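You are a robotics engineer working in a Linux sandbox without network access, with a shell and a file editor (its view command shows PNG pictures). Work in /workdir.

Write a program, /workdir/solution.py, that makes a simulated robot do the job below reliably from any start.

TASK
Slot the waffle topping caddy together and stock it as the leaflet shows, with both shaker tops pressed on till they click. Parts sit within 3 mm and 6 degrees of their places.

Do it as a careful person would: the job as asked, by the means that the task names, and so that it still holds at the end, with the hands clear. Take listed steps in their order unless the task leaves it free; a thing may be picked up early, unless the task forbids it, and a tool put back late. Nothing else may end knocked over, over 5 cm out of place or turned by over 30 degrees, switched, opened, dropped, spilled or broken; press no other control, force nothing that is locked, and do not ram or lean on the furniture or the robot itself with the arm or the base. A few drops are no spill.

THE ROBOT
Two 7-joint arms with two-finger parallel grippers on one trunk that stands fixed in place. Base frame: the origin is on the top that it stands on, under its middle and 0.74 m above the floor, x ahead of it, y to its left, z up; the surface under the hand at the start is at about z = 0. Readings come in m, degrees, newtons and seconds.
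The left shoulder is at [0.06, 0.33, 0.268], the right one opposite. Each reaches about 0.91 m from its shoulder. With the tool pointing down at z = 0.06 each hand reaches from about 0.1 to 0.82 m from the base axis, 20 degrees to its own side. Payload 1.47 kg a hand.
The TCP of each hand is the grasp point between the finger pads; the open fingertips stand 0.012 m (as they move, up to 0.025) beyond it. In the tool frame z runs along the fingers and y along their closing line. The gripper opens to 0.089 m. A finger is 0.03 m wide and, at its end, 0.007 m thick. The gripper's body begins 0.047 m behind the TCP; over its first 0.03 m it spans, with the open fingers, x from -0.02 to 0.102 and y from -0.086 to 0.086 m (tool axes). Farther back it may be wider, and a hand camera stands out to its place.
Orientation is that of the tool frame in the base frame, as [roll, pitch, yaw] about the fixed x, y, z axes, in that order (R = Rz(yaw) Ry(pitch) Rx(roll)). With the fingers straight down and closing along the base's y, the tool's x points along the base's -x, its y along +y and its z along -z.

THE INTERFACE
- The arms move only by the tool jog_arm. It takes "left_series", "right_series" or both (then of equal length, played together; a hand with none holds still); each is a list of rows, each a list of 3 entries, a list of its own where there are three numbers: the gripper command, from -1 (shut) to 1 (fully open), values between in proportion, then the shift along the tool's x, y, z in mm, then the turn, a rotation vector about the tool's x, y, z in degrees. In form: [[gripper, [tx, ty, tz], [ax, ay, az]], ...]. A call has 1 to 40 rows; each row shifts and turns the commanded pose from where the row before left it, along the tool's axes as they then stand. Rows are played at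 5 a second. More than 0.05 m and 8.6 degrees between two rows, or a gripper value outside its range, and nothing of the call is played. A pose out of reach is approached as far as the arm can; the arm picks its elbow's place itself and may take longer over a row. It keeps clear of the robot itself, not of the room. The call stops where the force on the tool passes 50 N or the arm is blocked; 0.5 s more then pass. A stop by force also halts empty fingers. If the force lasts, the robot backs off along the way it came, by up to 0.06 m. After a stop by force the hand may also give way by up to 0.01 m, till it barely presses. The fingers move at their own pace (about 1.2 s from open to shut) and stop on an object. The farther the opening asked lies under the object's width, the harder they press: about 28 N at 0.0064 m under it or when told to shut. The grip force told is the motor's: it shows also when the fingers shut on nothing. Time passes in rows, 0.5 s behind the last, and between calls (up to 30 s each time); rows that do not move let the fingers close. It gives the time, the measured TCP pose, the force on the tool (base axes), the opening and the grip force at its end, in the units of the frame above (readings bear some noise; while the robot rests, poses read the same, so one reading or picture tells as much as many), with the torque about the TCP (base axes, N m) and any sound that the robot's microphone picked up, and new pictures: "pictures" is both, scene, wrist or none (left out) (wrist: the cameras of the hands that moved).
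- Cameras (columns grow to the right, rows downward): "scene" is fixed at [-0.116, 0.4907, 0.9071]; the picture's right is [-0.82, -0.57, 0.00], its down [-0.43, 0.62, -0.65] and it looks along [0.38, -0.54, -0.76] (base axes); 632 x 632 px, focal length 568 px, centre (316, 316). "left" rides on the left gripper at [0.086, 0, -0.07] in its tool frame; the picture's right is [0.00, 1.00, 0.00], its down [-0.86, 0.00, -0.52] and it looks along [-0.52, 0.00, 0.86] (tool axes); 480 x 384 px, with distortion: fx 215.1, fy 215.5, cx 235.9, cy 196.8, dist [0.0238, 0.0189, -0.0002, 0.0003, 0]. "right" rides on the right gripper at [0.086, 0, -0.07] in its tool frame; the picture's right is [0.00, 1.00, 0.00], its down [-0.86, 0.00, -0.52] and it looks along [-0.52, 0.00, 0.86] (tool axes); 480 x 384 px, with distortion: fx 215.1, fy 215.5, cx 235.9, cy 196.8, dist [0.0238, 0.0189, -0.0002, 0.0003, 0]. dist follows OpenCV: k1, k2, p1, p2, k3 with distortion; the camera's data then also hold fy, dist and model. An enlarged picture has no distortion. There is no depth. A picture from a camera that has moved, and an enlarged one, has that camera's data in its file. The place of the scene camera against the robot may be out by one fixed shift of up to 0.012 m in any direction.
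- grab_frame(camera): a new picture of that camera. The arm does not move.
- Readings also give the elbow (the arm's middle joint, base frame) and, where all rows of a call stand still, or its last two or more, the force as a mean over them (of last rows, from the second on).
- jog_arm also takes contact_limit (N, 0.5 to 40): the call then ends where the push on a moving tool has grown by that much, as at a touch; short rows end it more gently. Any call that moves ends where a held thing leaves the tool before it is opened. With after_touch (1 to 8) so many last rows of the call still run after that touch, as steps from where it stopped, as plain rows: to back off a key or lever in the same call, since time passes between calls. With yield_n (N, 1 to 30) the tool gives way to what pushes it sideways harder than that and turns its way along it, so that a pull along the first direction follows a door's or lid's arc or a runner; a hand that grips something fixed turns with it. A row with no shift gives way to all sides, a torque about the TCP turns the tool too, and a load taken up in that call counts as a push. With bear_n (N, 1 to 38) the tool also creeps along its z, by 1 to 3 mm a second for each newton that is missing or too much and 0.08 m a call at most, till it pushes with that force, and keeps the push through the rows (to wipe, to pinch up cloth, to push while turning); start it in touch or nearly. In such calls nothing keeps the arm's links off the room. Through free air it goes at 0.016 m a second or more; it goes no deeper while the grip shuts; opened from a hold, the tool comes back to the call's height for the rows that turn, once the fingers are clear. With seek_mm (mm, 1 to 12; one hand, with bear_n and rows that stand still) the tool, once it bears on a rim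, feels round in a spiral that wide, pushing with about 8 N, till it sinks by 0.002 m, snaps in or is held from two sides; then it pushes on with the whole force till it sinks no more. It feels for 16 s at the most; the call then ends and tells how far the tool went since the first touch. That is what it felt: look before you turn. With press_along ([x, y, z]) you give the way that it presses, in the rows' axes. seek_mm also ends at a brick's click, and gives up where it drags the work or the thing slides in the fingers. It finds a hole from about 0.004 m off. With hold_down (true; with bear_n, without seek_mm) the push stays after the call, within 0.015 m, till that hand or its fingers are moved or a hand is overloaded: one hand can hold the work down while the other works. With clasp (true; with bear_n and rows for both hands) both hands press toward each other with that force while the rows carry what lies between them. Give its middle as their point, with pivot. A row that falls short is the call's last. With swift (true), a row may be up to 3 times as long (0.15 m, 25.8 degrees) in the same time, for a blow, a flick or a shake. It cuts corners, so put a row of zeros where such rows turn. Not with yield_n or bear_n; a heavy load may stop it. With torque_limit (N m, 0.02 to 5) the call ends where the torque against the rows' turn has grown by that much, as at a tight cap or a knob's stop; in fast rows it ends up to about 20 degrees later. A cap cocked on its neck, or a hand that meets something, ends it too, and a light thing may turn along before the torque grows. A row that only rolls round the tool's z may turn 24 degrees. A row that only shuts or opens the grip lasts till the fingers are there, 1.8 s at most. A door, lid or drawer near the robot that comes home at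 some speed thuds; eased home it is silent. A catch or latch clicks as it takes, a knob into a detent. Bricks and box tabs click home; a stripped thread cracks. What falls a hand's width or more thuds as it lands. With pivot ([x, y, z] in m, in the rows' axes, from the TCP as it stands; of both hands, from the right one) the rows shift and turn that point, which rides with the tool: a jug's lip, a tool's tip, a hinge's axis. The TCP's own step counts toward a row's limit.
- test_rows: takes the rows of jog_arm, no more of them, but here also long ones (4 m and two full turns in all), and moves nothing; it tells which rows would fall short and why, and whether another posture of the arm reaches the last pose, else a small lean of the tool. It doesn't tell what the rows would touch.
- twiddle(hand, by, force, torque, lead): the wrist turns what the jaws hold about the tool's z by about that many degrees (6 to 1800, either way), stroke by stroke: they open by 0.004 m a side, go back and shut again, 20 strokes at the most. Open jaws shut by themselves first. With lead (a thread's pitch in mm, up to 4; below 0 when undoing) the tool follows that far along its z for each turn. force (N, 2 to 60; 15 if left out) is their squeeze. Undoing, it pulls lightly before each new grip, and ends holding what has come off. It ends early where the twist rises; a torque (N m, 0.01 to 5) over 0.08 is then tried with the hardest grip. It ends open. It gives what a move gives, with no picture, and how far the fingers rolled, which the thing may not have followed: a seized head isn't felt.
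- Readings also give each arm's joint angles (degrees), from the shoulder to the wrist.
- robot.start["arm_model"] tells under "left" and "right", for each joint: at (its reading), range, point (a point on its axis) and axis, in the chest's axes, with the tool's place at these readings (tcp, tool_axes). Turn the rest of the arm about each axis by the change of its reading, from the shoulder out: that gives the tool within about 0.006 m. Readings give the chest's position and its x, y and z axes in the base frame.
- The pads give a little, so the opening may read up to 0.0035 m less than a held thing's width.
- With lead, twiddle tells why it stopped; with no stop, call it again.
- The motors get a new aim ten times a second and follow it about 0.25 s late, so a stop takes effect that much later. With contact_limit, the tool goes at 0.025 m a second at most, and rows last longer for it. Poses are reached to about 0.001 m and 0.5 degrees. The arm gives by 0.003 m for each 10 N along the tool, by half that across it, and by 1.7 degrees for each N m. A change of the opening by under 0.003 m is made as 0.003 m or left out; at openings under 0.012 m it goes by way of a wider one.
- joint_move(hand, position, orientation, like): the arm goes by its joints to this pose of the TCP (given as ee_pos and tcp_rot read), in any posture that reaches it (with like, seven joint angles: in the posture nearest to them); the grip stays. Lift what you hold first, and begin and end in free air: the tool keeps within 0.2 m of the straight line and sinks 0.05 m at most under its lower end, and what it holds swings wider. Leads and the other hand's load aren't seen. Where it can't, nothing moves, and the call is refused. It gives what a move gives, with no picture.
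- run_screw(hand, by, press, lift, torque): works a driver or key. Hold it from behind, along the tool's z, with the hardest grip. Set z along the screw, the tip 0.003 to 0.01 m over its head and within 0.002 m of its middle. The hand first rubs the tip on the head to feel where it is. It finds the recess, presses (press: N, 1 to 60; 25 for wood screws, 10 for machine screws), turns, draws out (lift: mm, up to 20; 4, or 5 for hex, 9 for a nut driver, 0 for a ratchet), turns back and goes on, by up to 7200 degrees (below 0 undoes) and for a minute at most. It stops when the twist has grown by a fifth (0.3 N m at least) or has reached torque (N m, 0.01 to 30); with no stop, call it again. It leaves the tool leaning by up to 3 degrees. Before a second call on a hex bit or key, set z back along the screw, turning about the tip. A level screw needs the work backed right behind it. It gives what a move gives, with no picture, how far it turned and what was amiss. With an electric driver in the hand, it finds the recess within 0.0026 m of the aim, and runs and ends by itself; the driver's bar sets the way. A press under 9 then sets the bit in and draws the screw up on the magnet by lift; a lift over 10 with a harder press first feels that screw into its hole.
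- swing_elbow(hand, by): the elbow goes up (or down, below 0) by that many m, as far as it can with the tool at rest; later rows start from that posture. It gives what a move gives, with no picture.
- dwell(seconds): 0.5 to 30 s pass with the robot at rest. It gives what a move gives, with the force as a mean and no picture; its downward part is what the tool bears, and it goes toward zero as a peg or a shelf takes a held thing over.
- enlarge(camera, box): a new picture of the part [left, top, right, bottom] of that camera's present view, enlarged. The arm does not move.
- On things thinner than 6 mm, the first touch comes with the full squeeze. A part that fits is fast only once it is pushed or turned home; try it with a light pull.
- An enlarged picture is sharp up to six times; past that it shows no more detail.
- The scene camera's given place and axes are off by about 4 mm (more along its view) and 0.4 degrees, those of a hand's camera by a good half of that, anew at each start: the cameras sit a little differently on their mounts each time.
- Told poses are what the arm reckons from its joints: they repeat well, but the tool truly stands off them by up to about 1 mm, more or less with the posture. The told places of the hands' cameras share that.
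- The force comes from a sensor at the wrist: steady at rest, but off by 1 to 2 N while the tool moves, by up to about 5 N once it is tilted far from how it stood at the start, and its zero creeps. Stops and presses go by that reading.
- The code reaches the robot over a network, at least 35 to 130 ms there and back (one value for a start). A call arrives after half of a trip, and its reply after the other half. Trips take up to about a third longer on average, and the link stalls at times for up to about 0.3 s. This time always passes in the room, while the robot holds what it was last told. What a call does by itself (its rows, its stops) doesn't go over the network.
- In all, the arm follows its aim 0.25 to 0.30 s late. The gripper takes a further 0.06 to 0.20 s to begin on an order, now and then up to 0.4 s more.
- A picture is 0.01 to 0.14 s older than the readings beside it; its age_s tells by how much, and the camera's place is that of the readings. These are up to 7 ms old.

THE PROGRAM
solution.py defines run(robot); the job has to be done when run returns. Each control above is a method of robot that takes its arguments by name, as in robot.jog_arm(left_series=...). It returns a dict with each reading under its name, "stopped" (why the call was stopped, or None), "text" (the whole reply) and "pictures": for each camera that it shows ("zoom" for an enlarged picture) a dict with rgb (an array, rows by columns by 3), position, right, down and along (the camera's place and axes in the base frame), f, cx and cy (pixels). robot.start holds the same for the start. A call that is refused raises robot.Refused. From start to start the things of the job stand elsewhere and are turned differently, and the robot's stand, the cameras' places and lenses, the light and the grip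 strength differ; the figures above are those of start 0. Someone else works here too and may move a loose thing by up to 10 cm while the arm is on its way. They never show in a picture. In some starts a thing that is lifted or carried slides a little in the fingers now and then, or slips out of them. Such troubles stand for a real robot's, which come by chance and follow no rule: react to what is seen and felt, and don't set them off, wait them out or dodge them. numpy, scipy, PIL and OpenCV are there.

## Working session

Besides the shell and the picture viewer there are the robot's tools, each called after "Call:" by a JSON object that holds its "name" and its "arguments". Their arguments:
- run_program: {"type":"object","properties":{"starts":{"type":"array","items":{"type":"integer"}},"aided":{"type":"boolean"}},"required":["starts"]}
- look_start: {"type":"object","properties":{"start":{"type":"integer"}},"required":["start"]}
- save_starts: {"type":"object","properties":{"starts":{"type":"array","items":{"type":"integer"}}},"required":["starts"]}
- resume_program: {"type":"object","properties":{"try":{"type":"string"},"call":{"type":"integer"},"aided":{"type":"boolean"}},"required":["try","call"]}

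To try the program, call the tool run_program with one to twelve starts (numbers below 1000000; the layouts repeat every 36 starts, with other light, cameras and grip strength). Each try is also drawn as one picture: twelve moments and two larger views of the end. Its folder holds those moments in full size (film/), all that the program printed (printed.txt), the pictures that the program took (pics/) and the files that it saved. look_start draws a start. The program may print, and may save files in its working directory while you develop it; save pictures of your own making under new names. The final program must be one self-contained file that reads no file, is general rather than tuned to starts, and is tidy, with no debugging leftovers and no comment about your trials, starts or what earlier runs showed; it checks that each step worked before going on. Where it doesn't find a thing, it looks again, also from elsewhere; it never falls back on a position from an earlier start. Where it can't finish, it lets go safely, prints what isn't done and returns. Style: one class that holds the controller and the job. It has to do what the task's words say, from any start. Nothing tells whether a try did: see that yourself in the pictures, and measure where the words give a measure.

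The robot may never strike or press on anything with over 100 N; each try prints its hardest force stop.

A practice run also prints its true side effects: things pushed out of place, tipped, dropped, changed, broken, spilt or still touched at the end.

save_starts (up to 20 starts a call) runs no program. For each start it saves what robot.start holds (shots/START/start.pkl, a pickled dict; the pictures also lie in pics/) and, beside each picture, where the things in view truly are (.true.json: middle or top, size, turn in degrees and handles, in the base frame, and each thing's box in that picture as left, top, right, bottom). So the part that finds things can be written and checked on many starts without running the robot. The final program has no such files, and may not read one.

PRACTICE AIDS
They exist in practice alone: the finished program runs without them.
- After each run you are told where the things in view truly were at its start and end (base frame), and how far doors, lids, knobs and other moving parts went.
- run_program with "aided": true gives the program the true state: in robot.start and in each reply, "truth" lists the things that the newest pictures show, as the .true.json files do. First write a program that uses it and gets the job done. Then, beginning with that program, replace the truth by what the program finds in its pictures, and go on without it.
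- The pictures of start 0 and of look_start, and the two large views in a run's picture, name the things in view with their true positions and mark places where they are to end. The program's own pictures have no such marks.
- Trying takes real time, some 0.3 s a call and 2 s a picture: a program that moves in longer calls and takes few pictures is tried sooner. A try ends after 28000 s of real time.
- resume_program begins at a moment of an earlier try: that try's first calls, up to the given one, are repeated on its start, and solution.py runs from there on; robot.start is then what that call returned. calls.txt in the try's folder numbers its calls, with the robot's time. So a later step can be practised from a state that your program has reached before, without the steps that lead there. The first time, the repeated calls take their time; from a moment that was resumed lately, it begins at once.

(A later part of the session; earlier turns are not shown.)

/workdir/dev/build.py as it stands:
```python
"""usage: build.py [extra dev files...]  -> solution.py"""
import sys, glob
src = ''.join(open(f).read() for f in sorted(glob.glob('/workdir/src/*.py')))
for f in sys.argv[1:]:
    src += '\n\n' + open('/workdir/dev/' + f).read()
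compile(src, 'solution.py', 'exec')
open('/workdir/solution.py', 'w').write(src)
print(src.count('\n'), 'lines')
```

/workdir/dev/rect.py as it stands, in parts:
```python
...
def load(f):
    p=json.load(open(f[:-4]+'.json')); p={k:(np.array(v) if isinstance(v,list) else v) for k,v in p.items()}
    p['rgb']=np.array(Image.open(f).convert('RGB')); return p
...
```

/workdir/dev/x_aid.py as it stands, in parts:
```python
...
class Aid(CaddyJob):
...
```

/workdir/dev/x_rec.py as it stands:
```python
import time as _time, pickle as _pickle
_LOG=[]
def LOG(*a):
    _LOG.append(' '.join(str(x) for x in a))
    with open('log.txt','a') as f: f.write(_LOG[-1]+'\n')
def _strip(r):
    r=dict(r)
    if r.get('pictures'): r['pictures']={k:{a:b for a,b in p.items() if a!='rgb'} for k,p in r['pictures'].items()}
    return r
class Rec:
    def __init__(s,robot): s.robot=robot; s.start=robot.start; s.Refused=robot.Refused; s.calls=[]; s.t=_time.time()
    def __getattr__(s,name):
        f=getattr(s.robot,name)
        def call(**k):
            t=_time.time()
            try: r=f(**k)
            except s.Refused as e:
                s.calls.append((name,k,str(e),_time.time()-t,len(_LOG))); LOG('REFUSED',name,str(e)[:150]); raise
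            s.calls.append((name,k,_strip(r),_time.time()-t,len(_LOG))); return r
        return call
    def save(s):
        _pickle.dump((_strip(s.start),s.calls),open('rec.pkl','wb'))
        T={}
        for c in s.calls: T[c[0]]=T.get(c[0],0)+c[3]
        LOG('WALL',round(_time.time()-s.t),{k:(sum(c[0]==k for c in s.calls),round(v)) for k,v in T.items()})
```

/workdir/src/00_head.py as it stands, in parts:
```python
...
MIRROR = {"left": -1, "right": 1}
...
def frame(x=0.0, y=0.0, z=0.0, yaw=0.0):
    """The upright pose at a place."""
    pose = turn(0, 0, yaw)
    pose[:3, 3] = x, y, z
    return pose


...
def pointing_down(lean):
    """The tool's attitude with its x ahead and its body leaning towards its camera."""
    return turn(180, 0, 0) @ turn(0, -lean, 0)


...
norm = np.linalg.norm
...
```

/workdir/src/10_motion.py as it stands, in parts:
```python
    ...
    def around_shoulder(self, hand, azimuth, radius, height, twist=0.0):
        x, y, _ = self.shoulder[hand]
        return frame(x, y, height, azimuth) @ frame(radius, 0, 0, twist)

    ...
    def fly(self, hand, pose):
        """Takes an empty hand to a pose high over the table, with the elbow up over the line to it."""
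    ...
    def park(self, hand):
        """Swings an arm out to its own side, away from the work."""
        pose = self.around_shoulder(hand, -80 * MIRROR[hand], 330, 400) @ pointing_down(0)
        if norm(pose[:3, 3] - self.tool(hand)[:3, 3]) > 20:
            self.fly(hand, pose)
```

Call:
{"name": "run_program", "arguments": {"starts": [37,39,42,43,51,58,46,70], "aided": true}}

```text
start 37: the program ran to its end; ended at 456 s after 317 calls; force stops 0; side effects: none; picture: runs/017_start37/film.png
truly, at the start (base frame, m): cross divider middle [0.146, -0.027, 0.028], turned -87.0 degrees; cross divider middle [0.201, -0.024, 0.028], turned -87.0 degrees; handle board middle [0.256, -0.021, 0.072], turned -87.0 degrees; toppings sign middle [0.447, -0.266, 0.022], turned 27.0 degrees; sugar shaker middle [0.53, -0.72, 0.043], turned -23.0 degrees; cinnamon shaker middle [0.39, -0.465, 0.043], turned -96.0 degrees; strawberry sauce bottle middle [0.286, -0.694, 0.065], turned -106.0 degrees; caramel sauce bottle middle [0.415, -0.54, 0.065], turned 41.0 degrees; sprinkles jar middle [0.318, -0.787, 0.044], turned 149.0 degrees; blueberry jar middle [0.492, -0.611, 0.044], turned -77.0 degrees; shaker top middle [0.081, -0.539, 0.009], turned -113.0 degrees; shaker top middle [0.065, -0.426, 0.009], turned 146.0 degrees; divider rest middle [0.201, -0.024, 0.011], turned -87.0 degrees; caddy base middle [0.316, -0.316, 0.024], turned -84.0 degrees; scrap tray middle [0.367, 0.258, 0.015], turned -84.0 degrees
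truly, at the end (base frame, m): cross divider middle [0.313, -0.283, 0.031], turned -174.0 degrees; cross divider middle [0.32, -0.348, 0.031], turned -174.0 degrees; handle board middle [0.317, -0.315, 0.075], turned 96.0 degrees; toppings sign middle [0.447, -0.266, 0.022], turned 27.0 degrees; sugar shaker middle [0.279, -0.254, 0.051], turned -32.0 degrees; cinnamon shaker middle [0.293, -0.384, 0.051], turned 164.0 degrees; strawberry sauce bottle middle [0.34, -0.247, 0.073], turned -40.0 degrees; caramel sauce bottle middle [0.355, -0.378, 0.073], turned 122.0 degrees; sprinkles jar middle [0.286, -0.32, 0.052], turned 36.0 degrees; blueberry jar middle [0.347, -0.312, 0.052], turned -41.0 degrees; shaker top middle [0.279, -0.254, 0.092], turned -73.0 degrees; shaker top middle [0.065, -0.426, 0.009], turned 146.0 degrees; baffle plate middle [0.202, 0.768, 0.01], turned -84.0 degrees; cereal hopper middle [0.375, 0.766, 0.055], turned -84.0 degrees
FAIL no arm can bring the top 2 to its place

start 39: the program ran to its end; ended at 560 s after 384 calls; force stops 0; side effects: none; picture: runs/017_start39/film.png
truly, at the start (base frame, m): cross divider middle [0.215, 0.431, 0.028], turned -108.0 degrees; handle board middle [0.32, 0.397, 0.072], turned -108.0 degrees; toppings sign middle [0.148, 0.12, 0.022], turned -90.0 degrees; sugar shaker middle [0.421, 0.076, 0.043], turned 172.0 degrees; cinnamon shaker middle [0.201, -0.152, 0.043], turned 118.0 degrees; strawberry sauce bottle middle [0.392, -0.106, 0.065], turned -84.0 degrees; caramel sauce bottle middle [0.434, -0.353, 0.065], turned -47.0 degrees; sprinkles jar middle [0.428, -0.193, 0.044], turned 29.0 degrees; blueberry jar middle [0.411, 0.182, 0.044], turned 155.0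 degrees; shaker top middle [0.056, -0.09, 0.009], turned 167.0 degrees; shaker top middle [0.322, -0.244, 0.009], turned -91.0 degrees; divider rest middle [0.267, 0.414, 0.011], turned -108.0 degrees; scrap tray middle [0.398, 0.663, 0.015], turned -92.0 degrees; caddy base middle [0.273, 0.101, 0.024], turned -92.0 degrees; leaflet middle [0.599, -0.188, 0.133], turned -92.0 degrees; portion wheel middle [0.292, 0.821, 0.026], turned -92.0 degrees
truly, at the end (base frame, m): cross divider middle [0.275, 0.134, 0.031], turned 178.0 degrees; cross divider middle [0.273, 0.069, 0.031], turned 178.0 degrees; handle board middle [0.274, 0.102, 0.075], turned 88.0 degrees; toppings sign middle [0.274, 0.103, 0.15], turned 88.0 degrees; sugar shaker middle [0.245, 0.168, 0.051], turned -26.0 degrees; cinnamon shaker middle [0.24, 0.039, 0.051], turned -108.0 degrees; strawberry sauce bottle middle [0.308, 0.165, 0.073], turned -26.0 degrees; caramel sauce bottle middle [0.303, 0.036, 0.073], turned 10.0 degrees; sprinkles jar middle [0.241, 0.103, 0.052], turned 178.0 degrees; blueberry jar middle [0.306, 0.101, 0.052], turned -177.0 degrees; shaker top middle [0.245, 0.168, 0.092], turned 74.0 degrees; shaker top middle [0.24, 0.039, 0.092], turned 72.0 degrees

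start 42: the program ran to its end; ended at 345 s after 243 calls; force stops 0; side effects: tc sugar is still touched; picture: runs/017_start42/film.png
truly, at the start (base frame, m): cross divider middle [0.167, -0.053, 0.028], turned -98.0 degrees; cross divider middle [0.222, -0.06, 0.028], turned -98.0 degrees; handle board middle [0.276, -0.068, 0.072], turned -98.0 degrees; toppings sign middle [0.576, -0.231, 0.022], turned 96.0 degrees; sugar shaker middle [0.532, -0.738, 0.043], turned -173.0 degrees; cinnamon shaker middle [0.386, -0.506, 0.043], turned 7.0 degrees; strawberry sauce bottle middle [0.464, -0.283, 0.065], turned 64.0 degrees; caramel sauce bottle middle [0.4, -0.711, 0.065], turned -5.0 degrees; sprinkles jar middle [0.485, -0.566, 0.044], turned 161.0 degrees; shaker top middle [0.145, -0.254, 0.009], turned 33.0 degrees; shaker top middle [0.192, -0.325, 0.009], turned -2.0 degrees; leaflet middle [0.675, -0.592, 0.133], turned -85.0 degrees; divider rest middle [0.222, -0.06, 0.011], turned -98.0 degrees; caddy base middle [0.318, -0.342, 0.024], turned -85.0 degrees; scrap tray middle [0.377, 0.23, 0.015], turned -85.0 degrees
truly, at the end (base frame, m): cross divider middle [0.315, -0.309, 0.031], turned -175.0 degrees; cross divider middle [0.321, -0.374, 0.031], turned -175.0 degrees; handle board middle [0.318, -0.341, 0.075], turned 95.0 degrees; toppings sign middle [0.576, -0.231, 0.022], turned 96.0 degrees; sugar shaker middle [0.531, -0.738, 0.043], turned -170.0 degrees; cinnamon shaker middle [0.386, -0.506, 0.043], turned 7.0 degrees; strawberry sauce bottle middle [0.344, -0.275, 0.073], turned 69.0 degrees; caramel sauce bottle middle [0.355, -0.404, 0.073], turned 60.0 degrees; sprinkles jar middle [0.288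, -0.345, 0.052], turned 31.0 degrees; blueberry jar middle [0.35, -0.34, 0.052], turned -164.0 degrees; shaker top middle [0.145, -0.254, 0.009], turned 33.0 degrees; shaker top middle [0.192, -0.325, 0.009], turned -2.0 degrees; leaflet middle [0.675, -0.592, 0.133], turned -85.0 degrees
FAIL the right arm was stopped (stopped in row 3 (right hand): the held thing left the tool; the commanded pose is now the measured one)

start 43: the program ran to its end; ended at 582 s after 417 calls; force stops 0; side effects: none; picture: runs/017_start43/film.png
truly, at the start (base frame, m): cross divider middle [0.166, 0.064, 0.028], turned -73.0 degrees; cross divider middle [0.219, 0.08, 0.028], turned -73.0 degrees; handle board middle [0.271, 0.096, 0.072], turned -73.0 degrees; toppings sign middle [0.155, -0.224, 0.022], turned 6.0 degrees; sugar shaker middle [0.457, -0.22, 0.043], turned 51.0 degrees; cinnamon shaker middle [0.42, -0.304, 0.043], turned -89.0 degrees; strawberry sauce bottle middle [0.409, -0.104, 0.065], turned -180.0 degrees; caramel sauce bottle middle [0.341, -0.425, 0.065], turned -81.0 degrees; sprinkles jar middle [0.334, -0.593, 0.044], turned 31.0 degrees; blueberry jar middle [0.224, -0.356, 0.044], turned 10.0 degrees; shaker top middle [0.076, -0.456, 0.009], turned 98.0 degrees; shaker top middle [0.145, -0.425, 0.009], turned 97.0 degrees; caddy base middle [0.291, -0.145, 0.024], turned -88.0 degrees; divider rest middle [0.219, 0.08, 0.011], turned -73.0 degrees; leaflet middle [0.62, -0.354, 0.133], turned -84.0 degrees
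truly, at the end (base frame, m): cross divider middle [0.29, -0.112, 0.031], turned -178.0 degrees; cross divider middle [0.293, -0.177, 0.031], turned -178.0 degrees; handle board middle [0.291, -0.145, 0.075], turned -88.0 degrees; toppings sign middle [0.292, -0.143, 0.15], turned -88.0 degrees; sugar shaker middle [0.26, -0.08, 0.051], turned 172.0 degrees; cinnamon shaker middle [0.264, -0.211, 0.051], turned 152.0 degrees; strawberry sauce bottle middle [0.321, -0.078, 0.073], turned -178.0 degrees; caramel sauce bottle middle [0.324, -0.209, 0.073], turned -78.0 degrees; sprinkles jar middle [0.261, -0.145, 0.052], turned -100.0 degrees; blueberry jar middle [0.324, -0.143, 0.052], turned -3.0 degrees; shaker top middle [0.26, -0.08, 0.092], turned 12.0 degrees; shaker top middle [0.264, -0.211, 0.092], turned -37.0 degrees

start 51: the program ran to its end; ended at 517 s after 420 calls; force stops 0; side effects: none; picture: runs/017_start51/film.png
truly, at the start (base frame, m): cross divider middle [0.295, 0.441, 0.028], turned -86.0 degrees; cross divider middle [0.349, 0.445, 0.028], turned -86.0 degrees; handle board middle [0.404, 0.449, 0.072], turned -86.0 degrees; toppings sign middle [0.019, 0.178, 0.022], turned -152.0 degrees; sugar shaker middle [0.384, -0.075, 0.043], turned -42.0 degrees; strawberry sauce bottle middle [0.25, -0.202, 0.065], turned -77.0 degrees; caramel sauce bottle middle [0.449, 0.162, 0.065], turned 75.0 degrees; sprinkles jar middle [0.296, 0.011, 0.044], turned 100.0 degrees; blueberry jar middle [0.16, 0.015, 0.044], turned 129.0 degrees; shaker top middle [0.366, -0.202, 0.009], turned -177.0 degrees; shaker top middle [0.385, -0.312, 0.009], turned 110.0 degrees; divider rest middle [0.349, 0.445, 0.011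], turned -86.0 degrees; leaflet middle [0.609, -0.028, 0.133], turned -85.0 degrees; caddy base middle [0.285, 0.165, 0.024], turned -86.0 degrees; scrap tray middle [0.354, 0.736, 0.015], turned -86.0 degrees
truly, at the end (base frame, m): cross divider middle [0.283, 0.199, 0.031], turned -176.0 degrees; cross divider middle [0.288, 0.134, 0.031], turned -176.0 degrees; handle board middle [0.286, 0.166, 0.075], turned 94.0 degrees; toppings sign middle [0.286, 0.168, 0.15], turned -86.0 degrees; sugar shaker middle [0.251, 0.23, 0.051], turned -172.0 degrees; cinnamon shaker middle [0.259, 0.1, 0.051], turned -58.0 degrees; strawberry sauce bottle middle [0.312, 0.233, 0.073], turned -58.0 degrees; caramel sauce bottle middle [0.321, 0.103, 0.073], turned 110.0 degrees; sprinkles jar middle [0.256, 0.164, 0.052], turned 6.0 degrees; blueberry jar middle [0.318, 0.169, 0.052], turned -77.0 degrees; shaker top middle [0.251, 0.23, 0.092], turned -23.0 degrees; shaker top middle [0.259, 0.1, 0.092], turned -66.0 degrees; thumb nut middle [0.191, 0.769, 0.008], turned -86.0 degrees

start 58: the program ran to its end; ended at 43 s after 49 calls; force stops 0; side effects: none; picture: runs/017_start58/film.png
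truly, at the start (base frame, m): cross divider middle [0.179, 0.352, 0.028], turned -87.0 degrees; cross divider middle [0.234, 0.355, 0.028], turned -87.0 degrees; handle board middle [0.289, 0.357, 0.072], turned -87.0 degrees; sugar shaker middle [0.397, -0.156, 0.043], turned -81.0 degrees; cinnamon shaker middle [0.386, 0.011, 0.043], turned 79.0 degrees; strawberry sauce bottle middle [0.261, -0.304, 0.065], turned 146.0 degrees; caramel sauce bottle middle [0.312, -0.381, 0.065], turned -14.0 degrees; sprinkles jar middle [0.343, -0.08, 0.044], turned -54.0 degrees; blueberry jar middle [0.473, 0.078, 0.044], turned -10.0 degrees; shaker top middle [0.329, -0.206, 0.009], turned 145.0 degrees; shaker top middle [0.121, 0.006, 0.009], turned -9.0 degrees; leaflet middle [0.621, -0.179, 0.133], turned -83.0 degrees; caddy base middle [0.257, 0.062, 0.024], turned -83.0 degrees; divider rest middle [0.234, 0.355, 0.011], turned -87.0 degrees; scrap tray middle [0.302, 0.636, 0.015], turned -83.0 degrees
truly, at the end (base frame, m): cross divider middle [0.179, 0.352, 0.028], turned -87.0 degrees; cross divider middle [0.234, 0.355, 0.028], turned -87.0 degrees; handle board middle [0.289, 0.357, 0.072], turned -87.0 degrees; toppings sign middle [0.051, 0.117, 0.022], turned 93.0 degrees; sugar shaker middle [0.397, -0.156, 0.043], turned -81.0 degrees; cinnamon shaker middle [0.386, 0.011, 0.043], turned 79.0 degrees; strawberry sauce bottle middle [0.261, -0.304, 0.065], turned 146.0 degrees; caramel sauce bottle middle [0.312, -0.381, 0.065], turned -14.0 degrees; sprinkles jar middle [0.343, -0.08, 0.044], turned -54.0 degrees; blueberry jar middle [0.473, 0.078, 0.044], turned -10.0 degrees; shaker top middle [0.329, -0.206, 0.009], turned 145.0 degrees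; shaker top middle [0.121, 0.006, 0.009], turned -9.0 degrees; divider rest middle [0.234, 0.355, 0.011], turned -87.0 degrees; scrap tray middle [0.302, 0.636, 0.015], turned -83.0 degrees
FAIL no arm can bring the divider 1 to its place

start 46: the program ran to its end; ended at 536 s after 377 calls; force stops 0; side effects: none; picture: runs/017_start46/film.png
truly, at the start (base frame, m): cross divider middle [0.293, 0.21, 0.028], turned -72.0 degrees; cross divider middle [0.345, 0.227, 0.028], turned -72.0 degrees; handle board middle [0.397, 0.244, 0.072], turned -72.0 degrees; toppings sign middle [0.138, 0.002, 0.022], turned -51.0 degrees; sugar shaker middle [0.19, -0.432, 0.043], turned -180.0 degrees; cinnamon shaker middle [0.491, -0.263, 0.043], turned -78.0 degrees; strawberry sauce bottle middle [0.398, -0.295, 0.065], turned -47.0 degrees; caramel sauce bottle middle [0.453, -0.189, 0.065], turned -152.0 degrees; sprinkles jar middle [0.286, -0.245, 0.044], turned 85.0 degrees; blueberry jar middle [0.432, 0.036, 0.044], turned 132.0 degrees; shaker top middle [0.46, -0.093, 0.009], turned 126.0 degrees; shaker top middle [0.206, -0.323, 0.009], turned 154.0 degrees; divider rest middle [0.345, 0.227, 0.011], turned -72.0 degrees; leaflet middle [0.64, -0.259, 0.133], turned -84.0 degrees; caddy base middle [0.281, -0.012, 0.024], turned -84.0 degrees
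truly, at the end (base frame, m): cross divider middle [0.279, 0.02, 0.031], turned 6.0 degrees; cross divider middle [0.286, -0.045, 0.031], turned 6.0 degrees; handle board middle [0.282, -0.012, 0.075], turned -84.0 degrees; toppings sign middle [0.282, -0.013, 0.15], turned -84.0 degrees; sugar shaker middle [0.245, 0.05, 0.051], turned 81.0 degrees; cinnamon shaker middle [0.258, -0.078, 0.051], turned 48.0 degrees; strawberry sauce bottle middle [0.306, 0.057, 0.073], turned -57.0 degrees; caramel sauce bottle middle [0.32, -0.073, 0.073], turned -87.0 degrees; sprinkles jar middle [0.251, -0.014, 0.052], turned -104.0 degrees; blueberry jar middle [0.313, -0.009, 0.052], turned 108.0 degrees; shaker top middle [0.245, 0.05, 0.092], turned -4.0 degrees; shaker top middle [0.258, -0.078, 0.092], turned -20.0 degrees; portion wheel middle [0.211, 0.704, 0.026], turned -84.0 degrees; thumb nut middle [0.172, 0.59, 0.008], turned -84.0 degrees

start 70: the program ran to its end; ended at 218 s after 161 calls; force stops 0; side effects: none; picture: runs/017_start70/film.png
truly, at the start (base frame, m): cross divider middle [0.232, -0.169, 0.028], turned -119.0 degrees; handle board middle [0.28, -0.195, 0.072], turned -119.0 degrees; toppings sign middle [0.167, -0.457, 0.022], turned -27.0 degrees; sugar shaker middle [0.391, -0.591, 0.043], turned 44.0 degrees; cinnamon shaker middle [0.504, -0.348, 0.043], turned -159.0 degrees; strawberry sauce bottle middle [0.477, -0.428, 0.065], turned -70.0 degrees; caramel sauce bottle middle [0.189, -0.551, 0.065], turned -114.0 degrees; sprinkles jar middle [0.441, -0.846, 0.044], turned 93.0 degrees; blueberry jar middle [0.411, -0.674, 0.044], turned 48.0 degrees; shaker top middle [0.192, -0.38, 0.009], turned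 -10.0 degrees; shaker top middle [0.269, -0.687, 0.009], turned -128.0 degrees; scrap tray middle [0.38, 0.158, 0.015], turned -86.0 degrees; divider rest middle [0.232, -0.169, 0.011], turned -119.0 degrees
truly, at the end (base frame, m): cross divider middle [0.308, -0.381, 0.031], turned -176.0 degrees; cross divider middle [0.312, -0.446, 0.031], turned -176.0 degrees; handle board middle [0.31, -0.413, 0.075], turned 94.0 degrees; toppings sign middle [0.167, -0.457, 0.022], turned -27.0 degrees; sugar shaker middle [0.391, -0.591, 0.043], turned 44.0 degrees; cinnamon shaker middle [0.504, -0.348, 0.043], turned -159.0 degrees; strawberry sauce bottle middle [0.337, -0.346, 0.073], turned -125.0 degrees; caramel sauce bottle middle [0.19, -0.554, 0.065], turned -99.0 degrees; sprinkles jar middle [0.441, -0.846, 0.044], turned 93.0 degrees; blueberry jar middle [0.342, -0.411, 0.052], turned 127.0 degrees; shaker top middle [0.192, -0.38, 0.009], turned -10.0 degrees; shaker top middle [0.269, -0.687, 0.009], turned -128.0 degrees; caddy base middle [0.31, -0.413, 0.024], turned -86.0 degrees; baffle plate middle [0.231, 0.674, 0.01], turned -86.0 degrees; divider rest middle [0.231, -0.168, 0.011], turned -119.0 degrees; cereal hopper middle [0.403, 0.666, 0.055], turned -86.0 degrees
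FAIL the right arm was stopped (stopped in row 7 (right hand): the held thing left the tool; the commanded pose is now the measured one)
```

```bash
cd /workdir; grep -h WALL runs/017_*/log.txt; grep -E "MOVED|missed|not seen|REFUSED|False" runs/017_*/log.txt | cut -c10-170 | head -50; grep -v Trace runs/017_start42/log.txt | grep -E "sugar" | cut -c1-170;  grep -E "caramel" runs/017_start70/log.txt | cut -c1-170
```

```text
WALL 1047 {'jog_arm': (193, 872), 'joint_move': (25, 90), 'enlarge': (82, 70), 'test_rows': (17, 12)}
WALL 1292 {'jog_arm': (232, 1041), 'joint_move': (34, 147), 'enlarge': (96, 82), 'test_rows': (22, 19)}
WALL 765 {'jog_arm': (150, 631), 'joint_move': (22, 73), 'enlarge': (63, 56), 'test_rows': (8, 3)}
WALL 1373 {'joint_move': (62, 297), 'jog_arm': (193, 874), 'enlarge': (96, 82), 'test_rows': (66, 116)}
WALL 1236 {'jog_arm': (221, 973), 'joint_move': (34, 148), 'enlarge': (96, 88), 'test_rows': (26, 24)}
WALL 1223 {'jog_arm': (204, 885), 'joint_move': (48, 150), 'enlarge': (100, 79), 'test_rows': (68, 103)}
WALL 112 {'jog_arm': (2, 4), 'joint_move': (18, 61), 'enlarge': (12, 9), 'test_rows': (17, 37)}
WALL 475 {'jog_arm': (85, 364), 'joint_move': (20, 64), 'enlarge': (50, 44), 'test_rows': (6, 2)}
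start37/log.txt:  55.0 divider 1 r tap 0 0 False gap 6.1 z 100.3 e [0.6, 0.7, 37.6] [0.2, 0.0, 0.0] F[-0.3, -0.2, -0.5] stopped in row 8 (right hand): the force 
start37/log.txt:  63.9 divider 1 r tap 0 0 False gap 6.1 z 99.7 e [0.2, 0.2, 37.0] [0.2, -0.1, 0.0] F[0.4, -0.2, -0.1] stopped in row 8 (right hand): the force o
start37/log.txt:  70.3 divider 1 r tap 0 0.7 False gap 6.1 z 99.6 e [-0.1, 1.0, 36.9] [-0.1, -0.1, -0.0] F[0.6, -0.4, 0.1] stopped in row 8 (right hand): the for
start39/log.txt:  59.8 divider 1 l tap 0 0 False gap 6.0 z 100.3 e [0.3, -0.3, 38.0] [-0.2, 0.1, 0.0] F[-0.1, -0.3, 0.0] stopped in row 7 (left hand): the force 
start39/log.txt:  63.6 divider 1 l tap 0 0 False gap 6.0 z 99.9 e [0.3, 0.4, 37.6] [0.2, -0.2, 0.1] F[0.3, -0.3, -0.2] stopped in row 8 (left hand): the force on
start39/log.txt:REFUSED joint_move it found no way there; nothing moved
start39/log.txt: 463.2 top 2 r tap 0 0 False gap 45.6 z 117.8 e [0.6, -0.6, 8.7] [0.1, -0.1, 0.1] F[0.0, 0.5, 0.3] stopped in row 8 (right hand): the force on th
start39/log.txt: 472.1 top 2 r tap 0 0 False gap 45.6 z 117.8 e [0.3, -0.6, 8.7] [0.1, -0.1, 0.1] F[-0.4, 0.2, 0.5] stopped in row 8 (right hand): the force on t
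start39/log.txt: 480.5 top 2 r tap 0 0.7 False gap 45.6 z 119.0 e [0.1, 0.4, 9.9] [-0.4, 0.0, -0.0] F[0.1, 0.1, 0.5] stopped in row 7 (right hand): the force on 
start39/log.txt: 485.5 top 2 r tap 0 -0.7 False gap 45.6 z 118.3 e [0.3, -1.1, 9.2] [0.3, 0.3, 0.1] F[0.0, -0.3, 0.3] stopped in row 8 (right hand): the force on
start42/log.txt:  56.7 divider 1 r tap 0 0 False gap 5.9 z 101.3 e [-0.2, 0.2, 38.6] [-0.0, 0.0, -0.2] F[0.1, -0.4, 0.0] stopped in row 6 (right hand): the force
start42/log.txt:  61.4 divider 1 r tap 0 0 False gap 5.9 z 101.8 e [0.0, 0.1, 39.1] [0.1, 0.0, 0.2] F[-0.4, 0.0, -0.2] stopped in row 6 (right hand): the force o
start42/log.txt:  69.6 divider 1 r tap 0 0.7 False gap 5.9 z 103.1 e [0.8, 1.4, 40.4] [0.1, -0.0, -0.3] F[0.1, 0.0, 0.2] stopped in row 5 (right hand): the force
start42/log.txt:  73.1 divider 1 r tap 0 -0.7 False gap 5.9 z 101.3 e [-0.0, -0.5, 38.6] [0.1, 0.1, 0.2] F[0.1, 0.0, -0.2] stopped in row 7 (right hand): the for
start42/log.txt:  81.6 divider 1 r tap 0.8 0 False gap 5.9 z 101.8 e [0.7, 0.2, 39.1] [0.1, -0.4, 0.2] F[-0.1, -0.1, -0.2] stopped in row 6 (right hand): the for
start42/log.txt: 166.4 board r tap 0 0 False gap 8.1 z 187.1 e [-0.4, -0.4, 41.3] [-0.2, 0.2, 0.2] F[-0.1, -0.1, -0.9] stopped in row 11 (right hand): the force 
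start43/log.txt:REFUSED joint_move it found no way there; nothing moved
start43/log.txt:REFUSED joint_move it found no way there; nothing moved
start43/log.txt:REFUSED joint_move it found no way there; nothing moved
start43/log.txt:REFUSED joint_move it found no way there; nothing moved
start43/log.txt:REFUSED joint_move it found no way there; nothing moved
start43/log.txt:REFUSED joint_move it found no way there; nothing moved
start43/log.txt:REFUSED joint_move it found no way there; nothing moved
start43/log.txt:REFUSED joint_move it found no way there; nothing moved
start43/log.txt:REFUSED joint_move it found no way there; nothing moved
start43/log.txt:REFUSED joint_move it found no way there; nothing moved
start43/log.txt:REFUSED joint_move it found no way there; nothing moved
start43/log.txt:REFUSED joint_move it found no way there; nothing moved
start46/log.txt: 397.1 top 1 l tap 0 0 False gap 45.9 z 118.2 e [-0.6, -0.4, 9.1] [-0.1, 0.1, 0.0] F[0.5, -0.1, 0.0] stopped in row 8 (left hand): the force on t
start46/log.txt: 405.4 top 1 l tap 0 0 False gap 45.9 z 119.4 e [0.2, 0.5, 10.3] [-0.2, -0.0, 0.0] F[0.6, -0.5, 0.2] stopped in row 7 (left hand): the force on t
start46/log.txt: 409.2 top 1 l tap 0 0.7 False gap 45.9 z 118.3 e [-0.4, 0.1, 9.2] [-0.2, -0.0, 0.0] F[0.4, 0.3, -0.1] stopped in row 8 (left hand): the force on
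start46/log.txt: 417.7 top 1 l tap 0 -0.7 False gap 45.9 z 118.0 e [-0.2, -0.6, 8.9] [0.1, -0.1, 0.2] F[0.0, -0.1, -0.3] stopped in row 8 (left hand): the force 
start46/log.txt: 422.3 top 1 l tap 0.8 0 False gap 45.9 z 118.9 e [0.5, 0.4, 9.8] [-0.4, 0.1, -0.3] F[0.1, -0.1, 0.1] stopped in row 7 (left hand): the force on 
start51/log.txt:MOVED sprinkles jar [-60. -38.   0.]
start51/log.txt:MOVED sprinkles jar [-9. -7.  0.]
start51/log.txt:REFUSED joint_move it found no way there; nothing moved
start51/log.txt:REFUSED joint_move it found no way there; nothing moved
start51/log.txt:REFUSED joint_move it found no way there; nothing moved
start51/log.txt:REFUSED joint_move it found no way there; nothing moved
start51/log.txt:REFUSED joint_move it found no way there; nothing moved
start51/log.txt:REFUSED joint_move it found no way there; nothing moved
start51/log.txt:REFUSED joint_move it found no way there; nothing moved
start51/log.txt:REFUSED joint_move it found no way there; nothing moved
start51/log.txt:REFUSED joint_move it found no way there; nothing moved
start51/log.txt:REFUSED joint_move it found no way there; nothing moved
start51/log.txt:REFUSED joint_move it found no way there; nothing moved
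start51/log.txt:REFUSED joint_move it found no way there; nothing moved
start58/log.txt:REFUSED joint_move it found no way there; nothing moved
 343.5 sugar shaker r shut gap 47.5 z 79.5 F[-0.2, 0.0, 0.2]  
 214.8 caramel bottle r shut gap 46.3 z 90.3 F[-0.7, 0.0, 0.6]  
 216.0 caramel bottle r lifted gap 46.3 z 110.3 F[-0.1, -0.1, -2.6] T [-0.2, -0.4, 25.3] tilt 0 [0.02, 0.15]  
```

```bash
cd /workdir && for s in 37 39 42 43 46 51 70; do echo "-- $s"; python - <<E
import re,numpy as np
L=open('runs/017_start$s/log.txt').read().split('\n'); P={}
for l in L:
    m=re.match(r'\s*[\d.]+ (.*) [lr] (lifted|over) gap ([\d.]+).* T (\[.*?\]) tilt (\d+)',l)
    if m: P.setdefault(m[1],[]).append((np.array(eval(m[4])),int(m[5]),m[3]))
for k,v in P.items():
    if len(v)==2 and (np.linalg.norm(v[0][0]-v[1][0])>2 or v[1][1]>0 or v[0][1]>0): print(k,v)
E
done
```

```text
-- 37
strawberry bottle [(array([-1. ,  0.2, 39.8]), 0, '46.7'), (array([-0.6, -0.1, 39.8]), 1, '46.7')]
top 1 [(array([ 1.1, -0.6, 20. ]), 0, '46.4'), (array([ 1.1,  0.6, 20.2]), 1, '46.1')]
-- 39
strawberry bottle [(array([-0.3, -1. , 24.5]), 0, '46.4'), (array([ 0.4,  0.1, 25. ]), 1, '46.4')]
-- 42
board [(array([-0.7, -0.1, 70.7]), 0, '8.1'), (array([-1.1, -0.1, 70.6]), 1, '8.1')]
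blueberry jar [(array([ 2.3,  0.4, 33.9]), 0, '47.3'), (array([ 1.8,  0.3, 33.6]), 1, '47.3')]
-- 43
cinnamon shaker [(array([ 1.9, -0.5, 37.5]), 0, '47.5'), (array([ 1.8,  0.7, 38. ]), 1, '47.5')]
-- 46
sugar shaker [(array([ 4.7, -0.3, 38.8]), 0, '47.7'), (array([ 4.7,  0.9, 39.3]), 1, '47.7')]
-- 51
-- 70
divider 1 [(array([-0.7,  0.3, 32.2]), 0, '6.0'), (array([-0.7, -0.3, 37.4]), 1, '6.0')]
blueberry jar [(array([-0.4, -0.7, 32.4]), 0, '47.2'), (array([ 0.2, -0.4, 33.2]), 1, '47.2')]
```

```bash
cd /workdir
python - <<'E'
import pickle,numpy as np
for s in (42,70):
    st,C=pickle.load(open(f'runs/017_start{s}/rec.pkl','rb'))
    for n,k,r,w,i in C[-4:]:
        if n=='jog_arm':
            print(s,np.round([x[1] for x in k['right_series']],0).tolist()); print('  ',r['time_s'],r['right_ee_pos'],r['right_finger_gap'],r['right_contact_force'],[l for l in r['text'].split('\n') if not l.startswith(('left','right','time_s','chest'))])
st,C=pickle.load(open(f'runs/017_start51/rec.pkl','rb'))
last=None
for n,k,r,w,i in C:
    if isinstance(r,dict) and r.get('truth'):
        for t in r['truth']:
            if t['name']=='sprinkles jar' and t['centre']!=last: print(n,tt,pos,t['centre'],t['yaw']); last=t['centre']
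    if isinstance(r,dict) and 'left_ee_pos' in r: tt=r['time_s']; pos=(r['left_ee_pos'],r['right_ee_pos'])
for s in (37,58):
  st,C=pickle.load(open(f'runs/017_start{s}/rec.pkl','rb'))
  for n,k,r,w,i in C[-22:]:
    if n=='test_rows': print(s,len(list(k.values())[0]),r['text'][:330].replace('\n',' | '))
E
```

```text
42 [[1.0, -3.0, -6.0], [-0.0, 4.0, 2.0], [0.0, -0.0, 4.0]]
   339.0 [0.5321, -0.7386, 0.116] 0.068 [-0.2, 0.0, -0.1] []
42 [[0.0, -0.0, 5.0], [0.0, -0.0, 5.0], [0.0, -0.0, 5.0], [0.0, -0.0, 5.0], [0.0, -0.0, 5.0], [0.0, -0.0, 5.0], [0.0, -0.0, 5.0], [0.0, -0.0, 5.0]]
   341.2 [0.5319, -0.7386, 0.0791] 0.068 [-0.4, 0.0, 0.0] []
42 [[0.0, 0.0, 0.0]]
   343.5 [0.5321, -0.7385, 0.0795] 0.0475 [-0.2, 0.0, 0.2] []
42 [[-0.0, 0.0, -7.0], [-0.0, 0.0, -7.0], [-0.0, 0.0, -7.0]]
   345.1 [0.5321, -0.739, 0.0993] 0.0373 [-0.2, -0.3, -0.3] ['stopped in row 3 (right hand): the held thing left the tool; the commanded pose is now the measured one']
70 [[0.0, 0.0, 0.0]]
   214.8 [0.1892, -0.5514, 0.0903] 0.0463 [-0.7, 0.0, 0.6] []
70 [[0.0, 0.0, -7.0], [0.0, 0.0, -7.0], [0.0, 0.0, -7.0]]
   216.0 [0.1886, -0.5509, 0.1103] 0.0463 [-0.1, -0.1, -2.6] []
70 [[0.0, 0.0, -34.0], [0.0, 0.0, -34.0], [0.0, 0.0, -34.0], [0.0, 0.0, -34.0], [-6.0, -7.0, -0.0], [-5.0, -7.0, -0.0], [-4.0, -8.0, -0.0], [-3.0, -9.0, -0.0], [-2.0, -9.0, -0.0], [-1.0, -9.0, -0.0], [-2.0, -10.0, -0.0], [-1.0, -10.0, -0.0], [-0.0, -10.0, -0.0], [1.0, -10.0, -0.0], [2.0, -10.0, 0.0], [3.0, -9.0, 0.0], [3.0, -10.0, 0.0], [4.0, -10.0, 0.0], [5.0, -9.0, 0.0], [6.0, -8.0, 0.0], [7.0, -8.0, 0.0], [8.0, -7.0, 0.0], [0.0, -0.0, 29.0], [-0.0, -0.0, 29.0], [-0.0, -0.0, 29.0]]
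   217.9 [0.2088, -0.5468, 0.248] 0.0239 [0.4, -0.2, 0.1] ['heard: thud', 'stopped in row 7 (right hand): the held thing left the tool; the commanded pose is now the measured one']Traceback (most recent call last):
  File "<stdin>", line 12, in <module>
NameError: name 'tt' is not defined. Did you mean: 'st'?
```

```bash
cd /workdir && python - <<'E'
import pickle,numpy as np
st,C=pickle.load(open(f'runs/017_start51/rec.pkl','rb'))
last=None; tt=pos=0
for n,k,r,w,i in C:
    if isinstance(r,dict) and r.get('truth'):
        for t in r['truth']:
            if t['name']=='sprinkles jar' and t['centre']!=last: print(n,tt,pos,t['centre'],t['yaw']); last=t['centre']
    if isinstance(r,dict) and 'left_ee_pos' in r: tt=r['time_s']; pos=(r['left_ee_pos'],r['right_ee_pos'])
for s in (37,58):
  st,C=pickle.load(open(f'runs/017_start{s}/rec.pkl','rb'))
  for n,k,r,w,i in C[-18::2]:
    if n=='test_rows': print(s,len(list(k.values())[0]),r['text'][:300].replace('\n',' | '))
E
```

```text
jog_arm 0 0 [0.296, 0.011, 0.044] 100.0
jog_arm 251.4 ([0.2958, 0.011, 0.3598], [0.1176, -0.6552, 0.4]) [0.237, -0.026, 0.044] 107.0
enlarge 254.1 ([0.2955, 0.0109, 0.1352], [0.1176, -0.6552, 0.4]) [0.238, -0.027, 0.044] 107.0
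enlarge 254.1 ([0.2955, 0.0109, 0.1352], [0.1176, -0.6552, 0.4]) [0.236, -0.027, 0.044] 106.0
jog_arm 254.1 ([0.2955, 0.0109, 0.1352], [0.1176, -0.6552, 0.4]) [0.227, -0.034, 0.044] 107.0
jog_arm 270.8 ([0.2272, -0.0351, 0.0755], [0.1176, -0.6552, 0.4]) [0.227, -0.034, 0.064] 107.0
jog_arm 272.0 ([0.2271, -0.0349, 0.096], [0.1176, -0.6552, 0.3999]) [0.255, 0.164, 0.113] 6.0
jog_arm 277.1 ([0.2536, 0.1643, 0.1447], [0.1176, -0.6552, 0.4]) [0.255, 0.164, 0.1] 6.0
jog_arm 278.5 ([0.2535, 0.1645, 0.1319], [0.1176, -0.6552, 0.4]) [0.256, 0.163, 0.101] 6.0
jog_arm 280.9 ([0.2536, 0.1634, 0.1328], [0.1176, -0.6552, 0.4]) [0.256, 0.163, 0.094] 6.0
jog_arm 283.1 ([0.254, 0.1634, 0.1261], [0.1176, -0.6552, 0.4]) [0.256, 0.164, 0.055] 6.0
jog_arm 286.5 ([0.2538, 0.164, 0.0872], [0.1176, -0.6552, 0.4]) [0.256, 0.164, 0.052] 6.0
jog_arm 420.7 ([0.1176, 0.6549, 0.4003], [0.2492, 0.2284, 0.1257]) [0.256, 0.164, 0.051] 6.0
jog_arm 422.9 ([0.1175, 0.6548, 0.4006], [0.2501, 0.2351, 0.1255]) [0.256, 0.164, 0.052] 6.0
jog_arm 466.0 ([0.1177, 0.6548, 0.4002], [0.2583, 0.099, 0.1257]) [0.256, 0.164, 0.051] 6.0
jog_arm 468.2 ([0.1176, 0.6548, 0.4003], [0.26, 0.1044, 0.1252]) [0.256, 0.164, 0.052] 6.0
37 13 right hand would fall short: row 12, 13 (row 12: the arm would meet the robot's body; short by 0.016 m and 0.0 degrees; another posture of the arm reaches the last pose)
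37 13 right hand would fall short: row 12, 13 (row 12: joint 4, 7 at its end (1 is at the shoulder); short by 0.019 m and 0.0 degrees; another posture of the arm reaches the last pose)
37 13 right hand would fall short: row 12, 13 (row 12: the arm would meet the robot's body; short by 0.016 m and 0.0 degrees; another posture of the arm reaches the last pose)
58 10 right hand would fall short: row 2, 3, 4, 5, 6, 7, 8, 9, 10 (row 2: the arm would meet the other arm; short by 0.156 m and 0.0 degrees; another posture of the arm reaches the last pose)
58 10 right hand would fall short: row 2, 3, 4, 5, 6, 7, 8, 9, 10 (row 2: the arm would meet the other arm; short by 0.153 m and 10.0 degrees; another posture of the arm reaches the last pose)
58 14 right hand would fall short: row 2, 3, 4, 5, 6, 7, 8, 9, 10, 11, 12, 13, 14 (row 2: the arm would meet the other arm; short by 0.053 m and 29.0 degrees; another posture of the arm reaches the last pose)
58 14 right hand would fall short: row 2, 3, 4, 5, 6, 7, 8, 9, 10, 11, 12, 13, 14 (row 2: the arm would meet the other arm; short by 0.052 m and 28.0 degrees; another posture of the arm reaches the last pose)
58 13 right hand would fall short: row 2, 3, 4, 5, 6, 7, 8, 9, 10, 11, 12, 13 (row 2: the arm would meet the other arm; short by 0.07 m and 38.0 degrees; another posture of the arm reaches the last pose)
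58 13 right hand would fall short: row 2, 3, 4, 5, 6, 7, 8, 9, 10, 11, 12, 13 (row 2: the arm would meet the other arm; short by 0.071 m and 39.0 degrees; another posture of the arm reaches the last pose)
58 13 left hand would fall short: row 4, 5, 6 (row 4: the arm would meet the robot's body; short by 0.081 m and 0.0 degrees; another posture of the arm reaches the last pose)
```

```bash
cd /workdir
cat > dev/x4.py <<'E'
import re
def run(robot):
    j=Aid(robot)
    def first(h,way):
        rows=j.rows(h,way,1e4)
        try: t=robot.test_rows(**{h+'_series':rows})['text']
        except robot.Refused as e: return None,str(e)[:30]
        m=re.search(r'\(row (\d+): (.*?)[;(]',t)
        return (int(m[1])-1,{'the arm would meet the robot\'s body':'b','the arm would meet the other arm':'o'}.get(m[2],m[2].replace('joint ','j').replace(' at its end ','')[:10])) if m else (len(way),'')
    j.park('left')
    h='right'
    for tw in (0,45,90,135,165,180,-45,-90,-135,-165):
        j.fly(h,j.around_shoulder(h,0,330,380,np.clip(tw,-160,160))@pointing_down(0)); s=f'tw {tw}: '
        for lean in (-20,0,15,30,40):
            for z in (27,85):
                R=list(range(300,60,-12))
                way=[j.around_shoulder(h,0,r,z,tw)@pointing_down(lean) for r in R]
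                k,why=first(h,way); s+=f"{R[k-1] if k else '-'}{why}"+(' ' if z==27 else ' | ')
        LOG(s)
    for h,o in(('right','left'),('left','right')):
      sg=MIRROR[h]
      for az,r in((80,330),(80,600),(120,550),(45,600),(160,450)):
        j.park(h)
        j.fly(o,j.around_shoulder(o,az*sg,r,400)@pointing_down(0)); s=f'{h} park {az} {r}: '
        for yaw,leans in((90*sg,(0,-15,-30)),(-45*sg,(0,15,30)),(0,(0,15,30))):
            j.fly(h,frame(330,100*sg,380,yaw)@pointing_down(0))
            for lean in leans:
                X=list(range(330,100,-10))
                way=[frame(x,330*sg,60,yaw)@pointing_down(lean) for x in X]
                k,why=first(h,way); s+=f"{X[k-1]-60 if k else '-'}{why} "
            s+='| '
        LOG(s)
E
python dev/build.py x_rec.py x_aid.py x4.py; python - <<'E'
import pickle,numpy as np
for s in (43,51,39):
  st,C=pickle.load(open(f'runs/017_start{s}/rec.pkl','rb'))
  print(s,[(k['hand'][0],np.round(k['position'],2).tolist(),round(k['orientation'][2])) for n,k,r,w,i in C if n=='joint_move' and isinstance(r,str)][:5])
E
```

```text
603 lines
43 [('l', [0.12, -0.15, 0.36], 60), ('l', [0.11, -0.15, 0.36], 135), ('l', [0.12, -0.15, 0.36], 67), ('l', [0.11, -0.15, 0.36], 126), ('l', [0.12, -0.15, 0.36], 67)]
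51 [('r', [0.12, 0.15, 0.36], 180), ('r', [0.13, 0.15, 0.36], 75), ('r', [0.02, 0.15, 0.36], 28), ('r', [0.02, 0.15, 0.36], -152), ('r', [0.02, 0.15, 0.36], 28)]
39 [('l', [0.06, -0.09, 0.36], -90)]
```

Call:
{"name": "run_program", "arguments": {"starts": [0]}}

```text
start 0: the program ran to its end; ended at 186 s after 253 calls; force stops 0; side effects: none; picture: runs/018_start0/film.png
truly, at the start (base frame, m): cross divider middle [0.408, 0.213, 0.028], turned -67.0 degrees; cross divider middle [0.459, 0.235, 0.028], turned -67.0 degrees; handle board middle [0.509, 0.256, 0.072], turned -67.0 degrees; toppings sign middle [0.221, 0.202, 0.022], turned 80.0 degrees; sugar shaker middle [0.411, -0.317, 0.043], turned -29.0 degrees; cinnamon shaker middle [0.344, -0.169, 0.043], turned 159.0 degrees; strawberry sauce bottle middle [0.142, -0.195, 0.065], turned 1.0 degrees; caramel sauce bottle middle [0.3, -0.275, 0.065], turned -114.0 degrees; sprinkles jar middle [0.201, -0.283, 0.044], turned -165.0 degrees; blueberry jar middle [0.161, -0.016, 0.044], turned -93.0 degrees; shaker top middle [0.409, 0.058, 0.009], turned -13.0 degrees; shaker top middle [0.432, -0.14, 0.009], turned 33.0 degrees; divider rest middle [0.459, 0.235, 0.011], turned -67.0 degrees; leaflet middle [0.6, -0.309, 0.133], turned -94.0 degrees; caddy base middle [0.289, 0.014, 0.024], turned -93.0 degrees; scrap tray middle [0.433, 0.571, 0.015], turned -93.0 degrees
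truly, at the end (base frame, m): cross divider middle [0.408, 0.213, 0.028], turned -67.0 degrees; cross divider middle [0.459, 0.235, 0.028], turned -67.0 degrees; handle board middle [0.509, 0.256, 0.072], turned -67.0 degrees; sugar shaker middle [0.411, -0.317, 0.043], turned -29.0 degrees; strawberry sauce bottle middle [0.142, -0.195, 0.065], turned 1.0 degrees; caramel sauce bottle middle [0.3, -0.275, 0.065], turned -114.0 degrees; sprinkles jar middle [0.201, -0.283, 0.044], turned -165.0 degrees; blueberry jar middle [0.161, -0.016, 0.044], turned -93.0 degrees; shaker top middle [0.409, 0.058, 0.009], turned -13.0 degrees; caddy base middle [0.289, 0.014, 0.024], turned -93.0 degrees; leaflet middle [0.6, -0.309, 0.133], turned -94.0 degrees
```

```bash
cd /workdir && cat runs/018_start0/log.txt
```

```text
tw 0: 216b 252j4 | 180j4 156j2, 4 | 108j4 120j4 | 84j4 96b | 84b 96b | 
tw 45: 216j4 216j2, 4 | 180j4 156j2, 4 | 132b 132b | 132b 132b | 132b 132b | 
tw 90: 168b 168b | 180j4 168b | 168j4 156b | 168b 156b | 168b 144b | 
tw 135: 132j4 132b | 180j4 156j2, 4 | 228j4 216j4 | 228j4 240j4 | 228j4 252j4 | 
tw 165: 156b 144b | 180j4 180b | 240j4 228j4 | 228b 288j4 | 252b 276b | 
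tw 180: 156b 144b | 204b 180b | 240b 228j2, 4 | 252b 240b | 276b 288b | 
tw -45: 228b 228j4 | 180j4 156j2, 4 | 132b 132b | 132b 132b | 132b 132b | 
tw -90: 180b 156b | 180j4 168b | 168j4 180b | 168b 156b | 168b 156b | 
tw -135: 132j4, 7 132b | 204b 168j4, 7 | 228b 216j4 | 228j4 252b | 240b 252j4 | 
tw -165: 156b 144b | 216b 192b | 276b 264b | 240b -b | -b -b | 
right park 80 330: 180o 170o 150b | 180o 150o 130b | 180o -the arm is -the arm is | 
right park 80 600: 200o 170o 150b | 200o 150o 130b | 200o -the arm is -the arm is | 
right park 120 550: 160o 160b 150b | 160o 130b 130b | 160o -the arm is -the arm is | 
right park 45 600: 200o 180o 150b | 200o 140o 130b | 200o -the arm is -the arm is | 
right park 160 450: 160b 160b 150b | 130b 130b 130b | 130b -the arm is -the arm is | 
left park 80 330: 180o 170o 150b | 180o 150o 130b | 180o -the arm is -the arm is | 
left park 80 600: 200o 170o 150b | 200o 150o 130b | 200o -the arm is -the arm is | 
left park 120 550: 160o 160b 150b | 160o 130b 130b | 160o -the arm is -the arm is | 
left park 45 600: 200o 180o 150b | 200o 140o 130b | 200o -the arm is -the arm is | 
left park 160 450: 160b 160b 150b | 130b 130b 130b | 130b -the arm is -the arm is | 
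```

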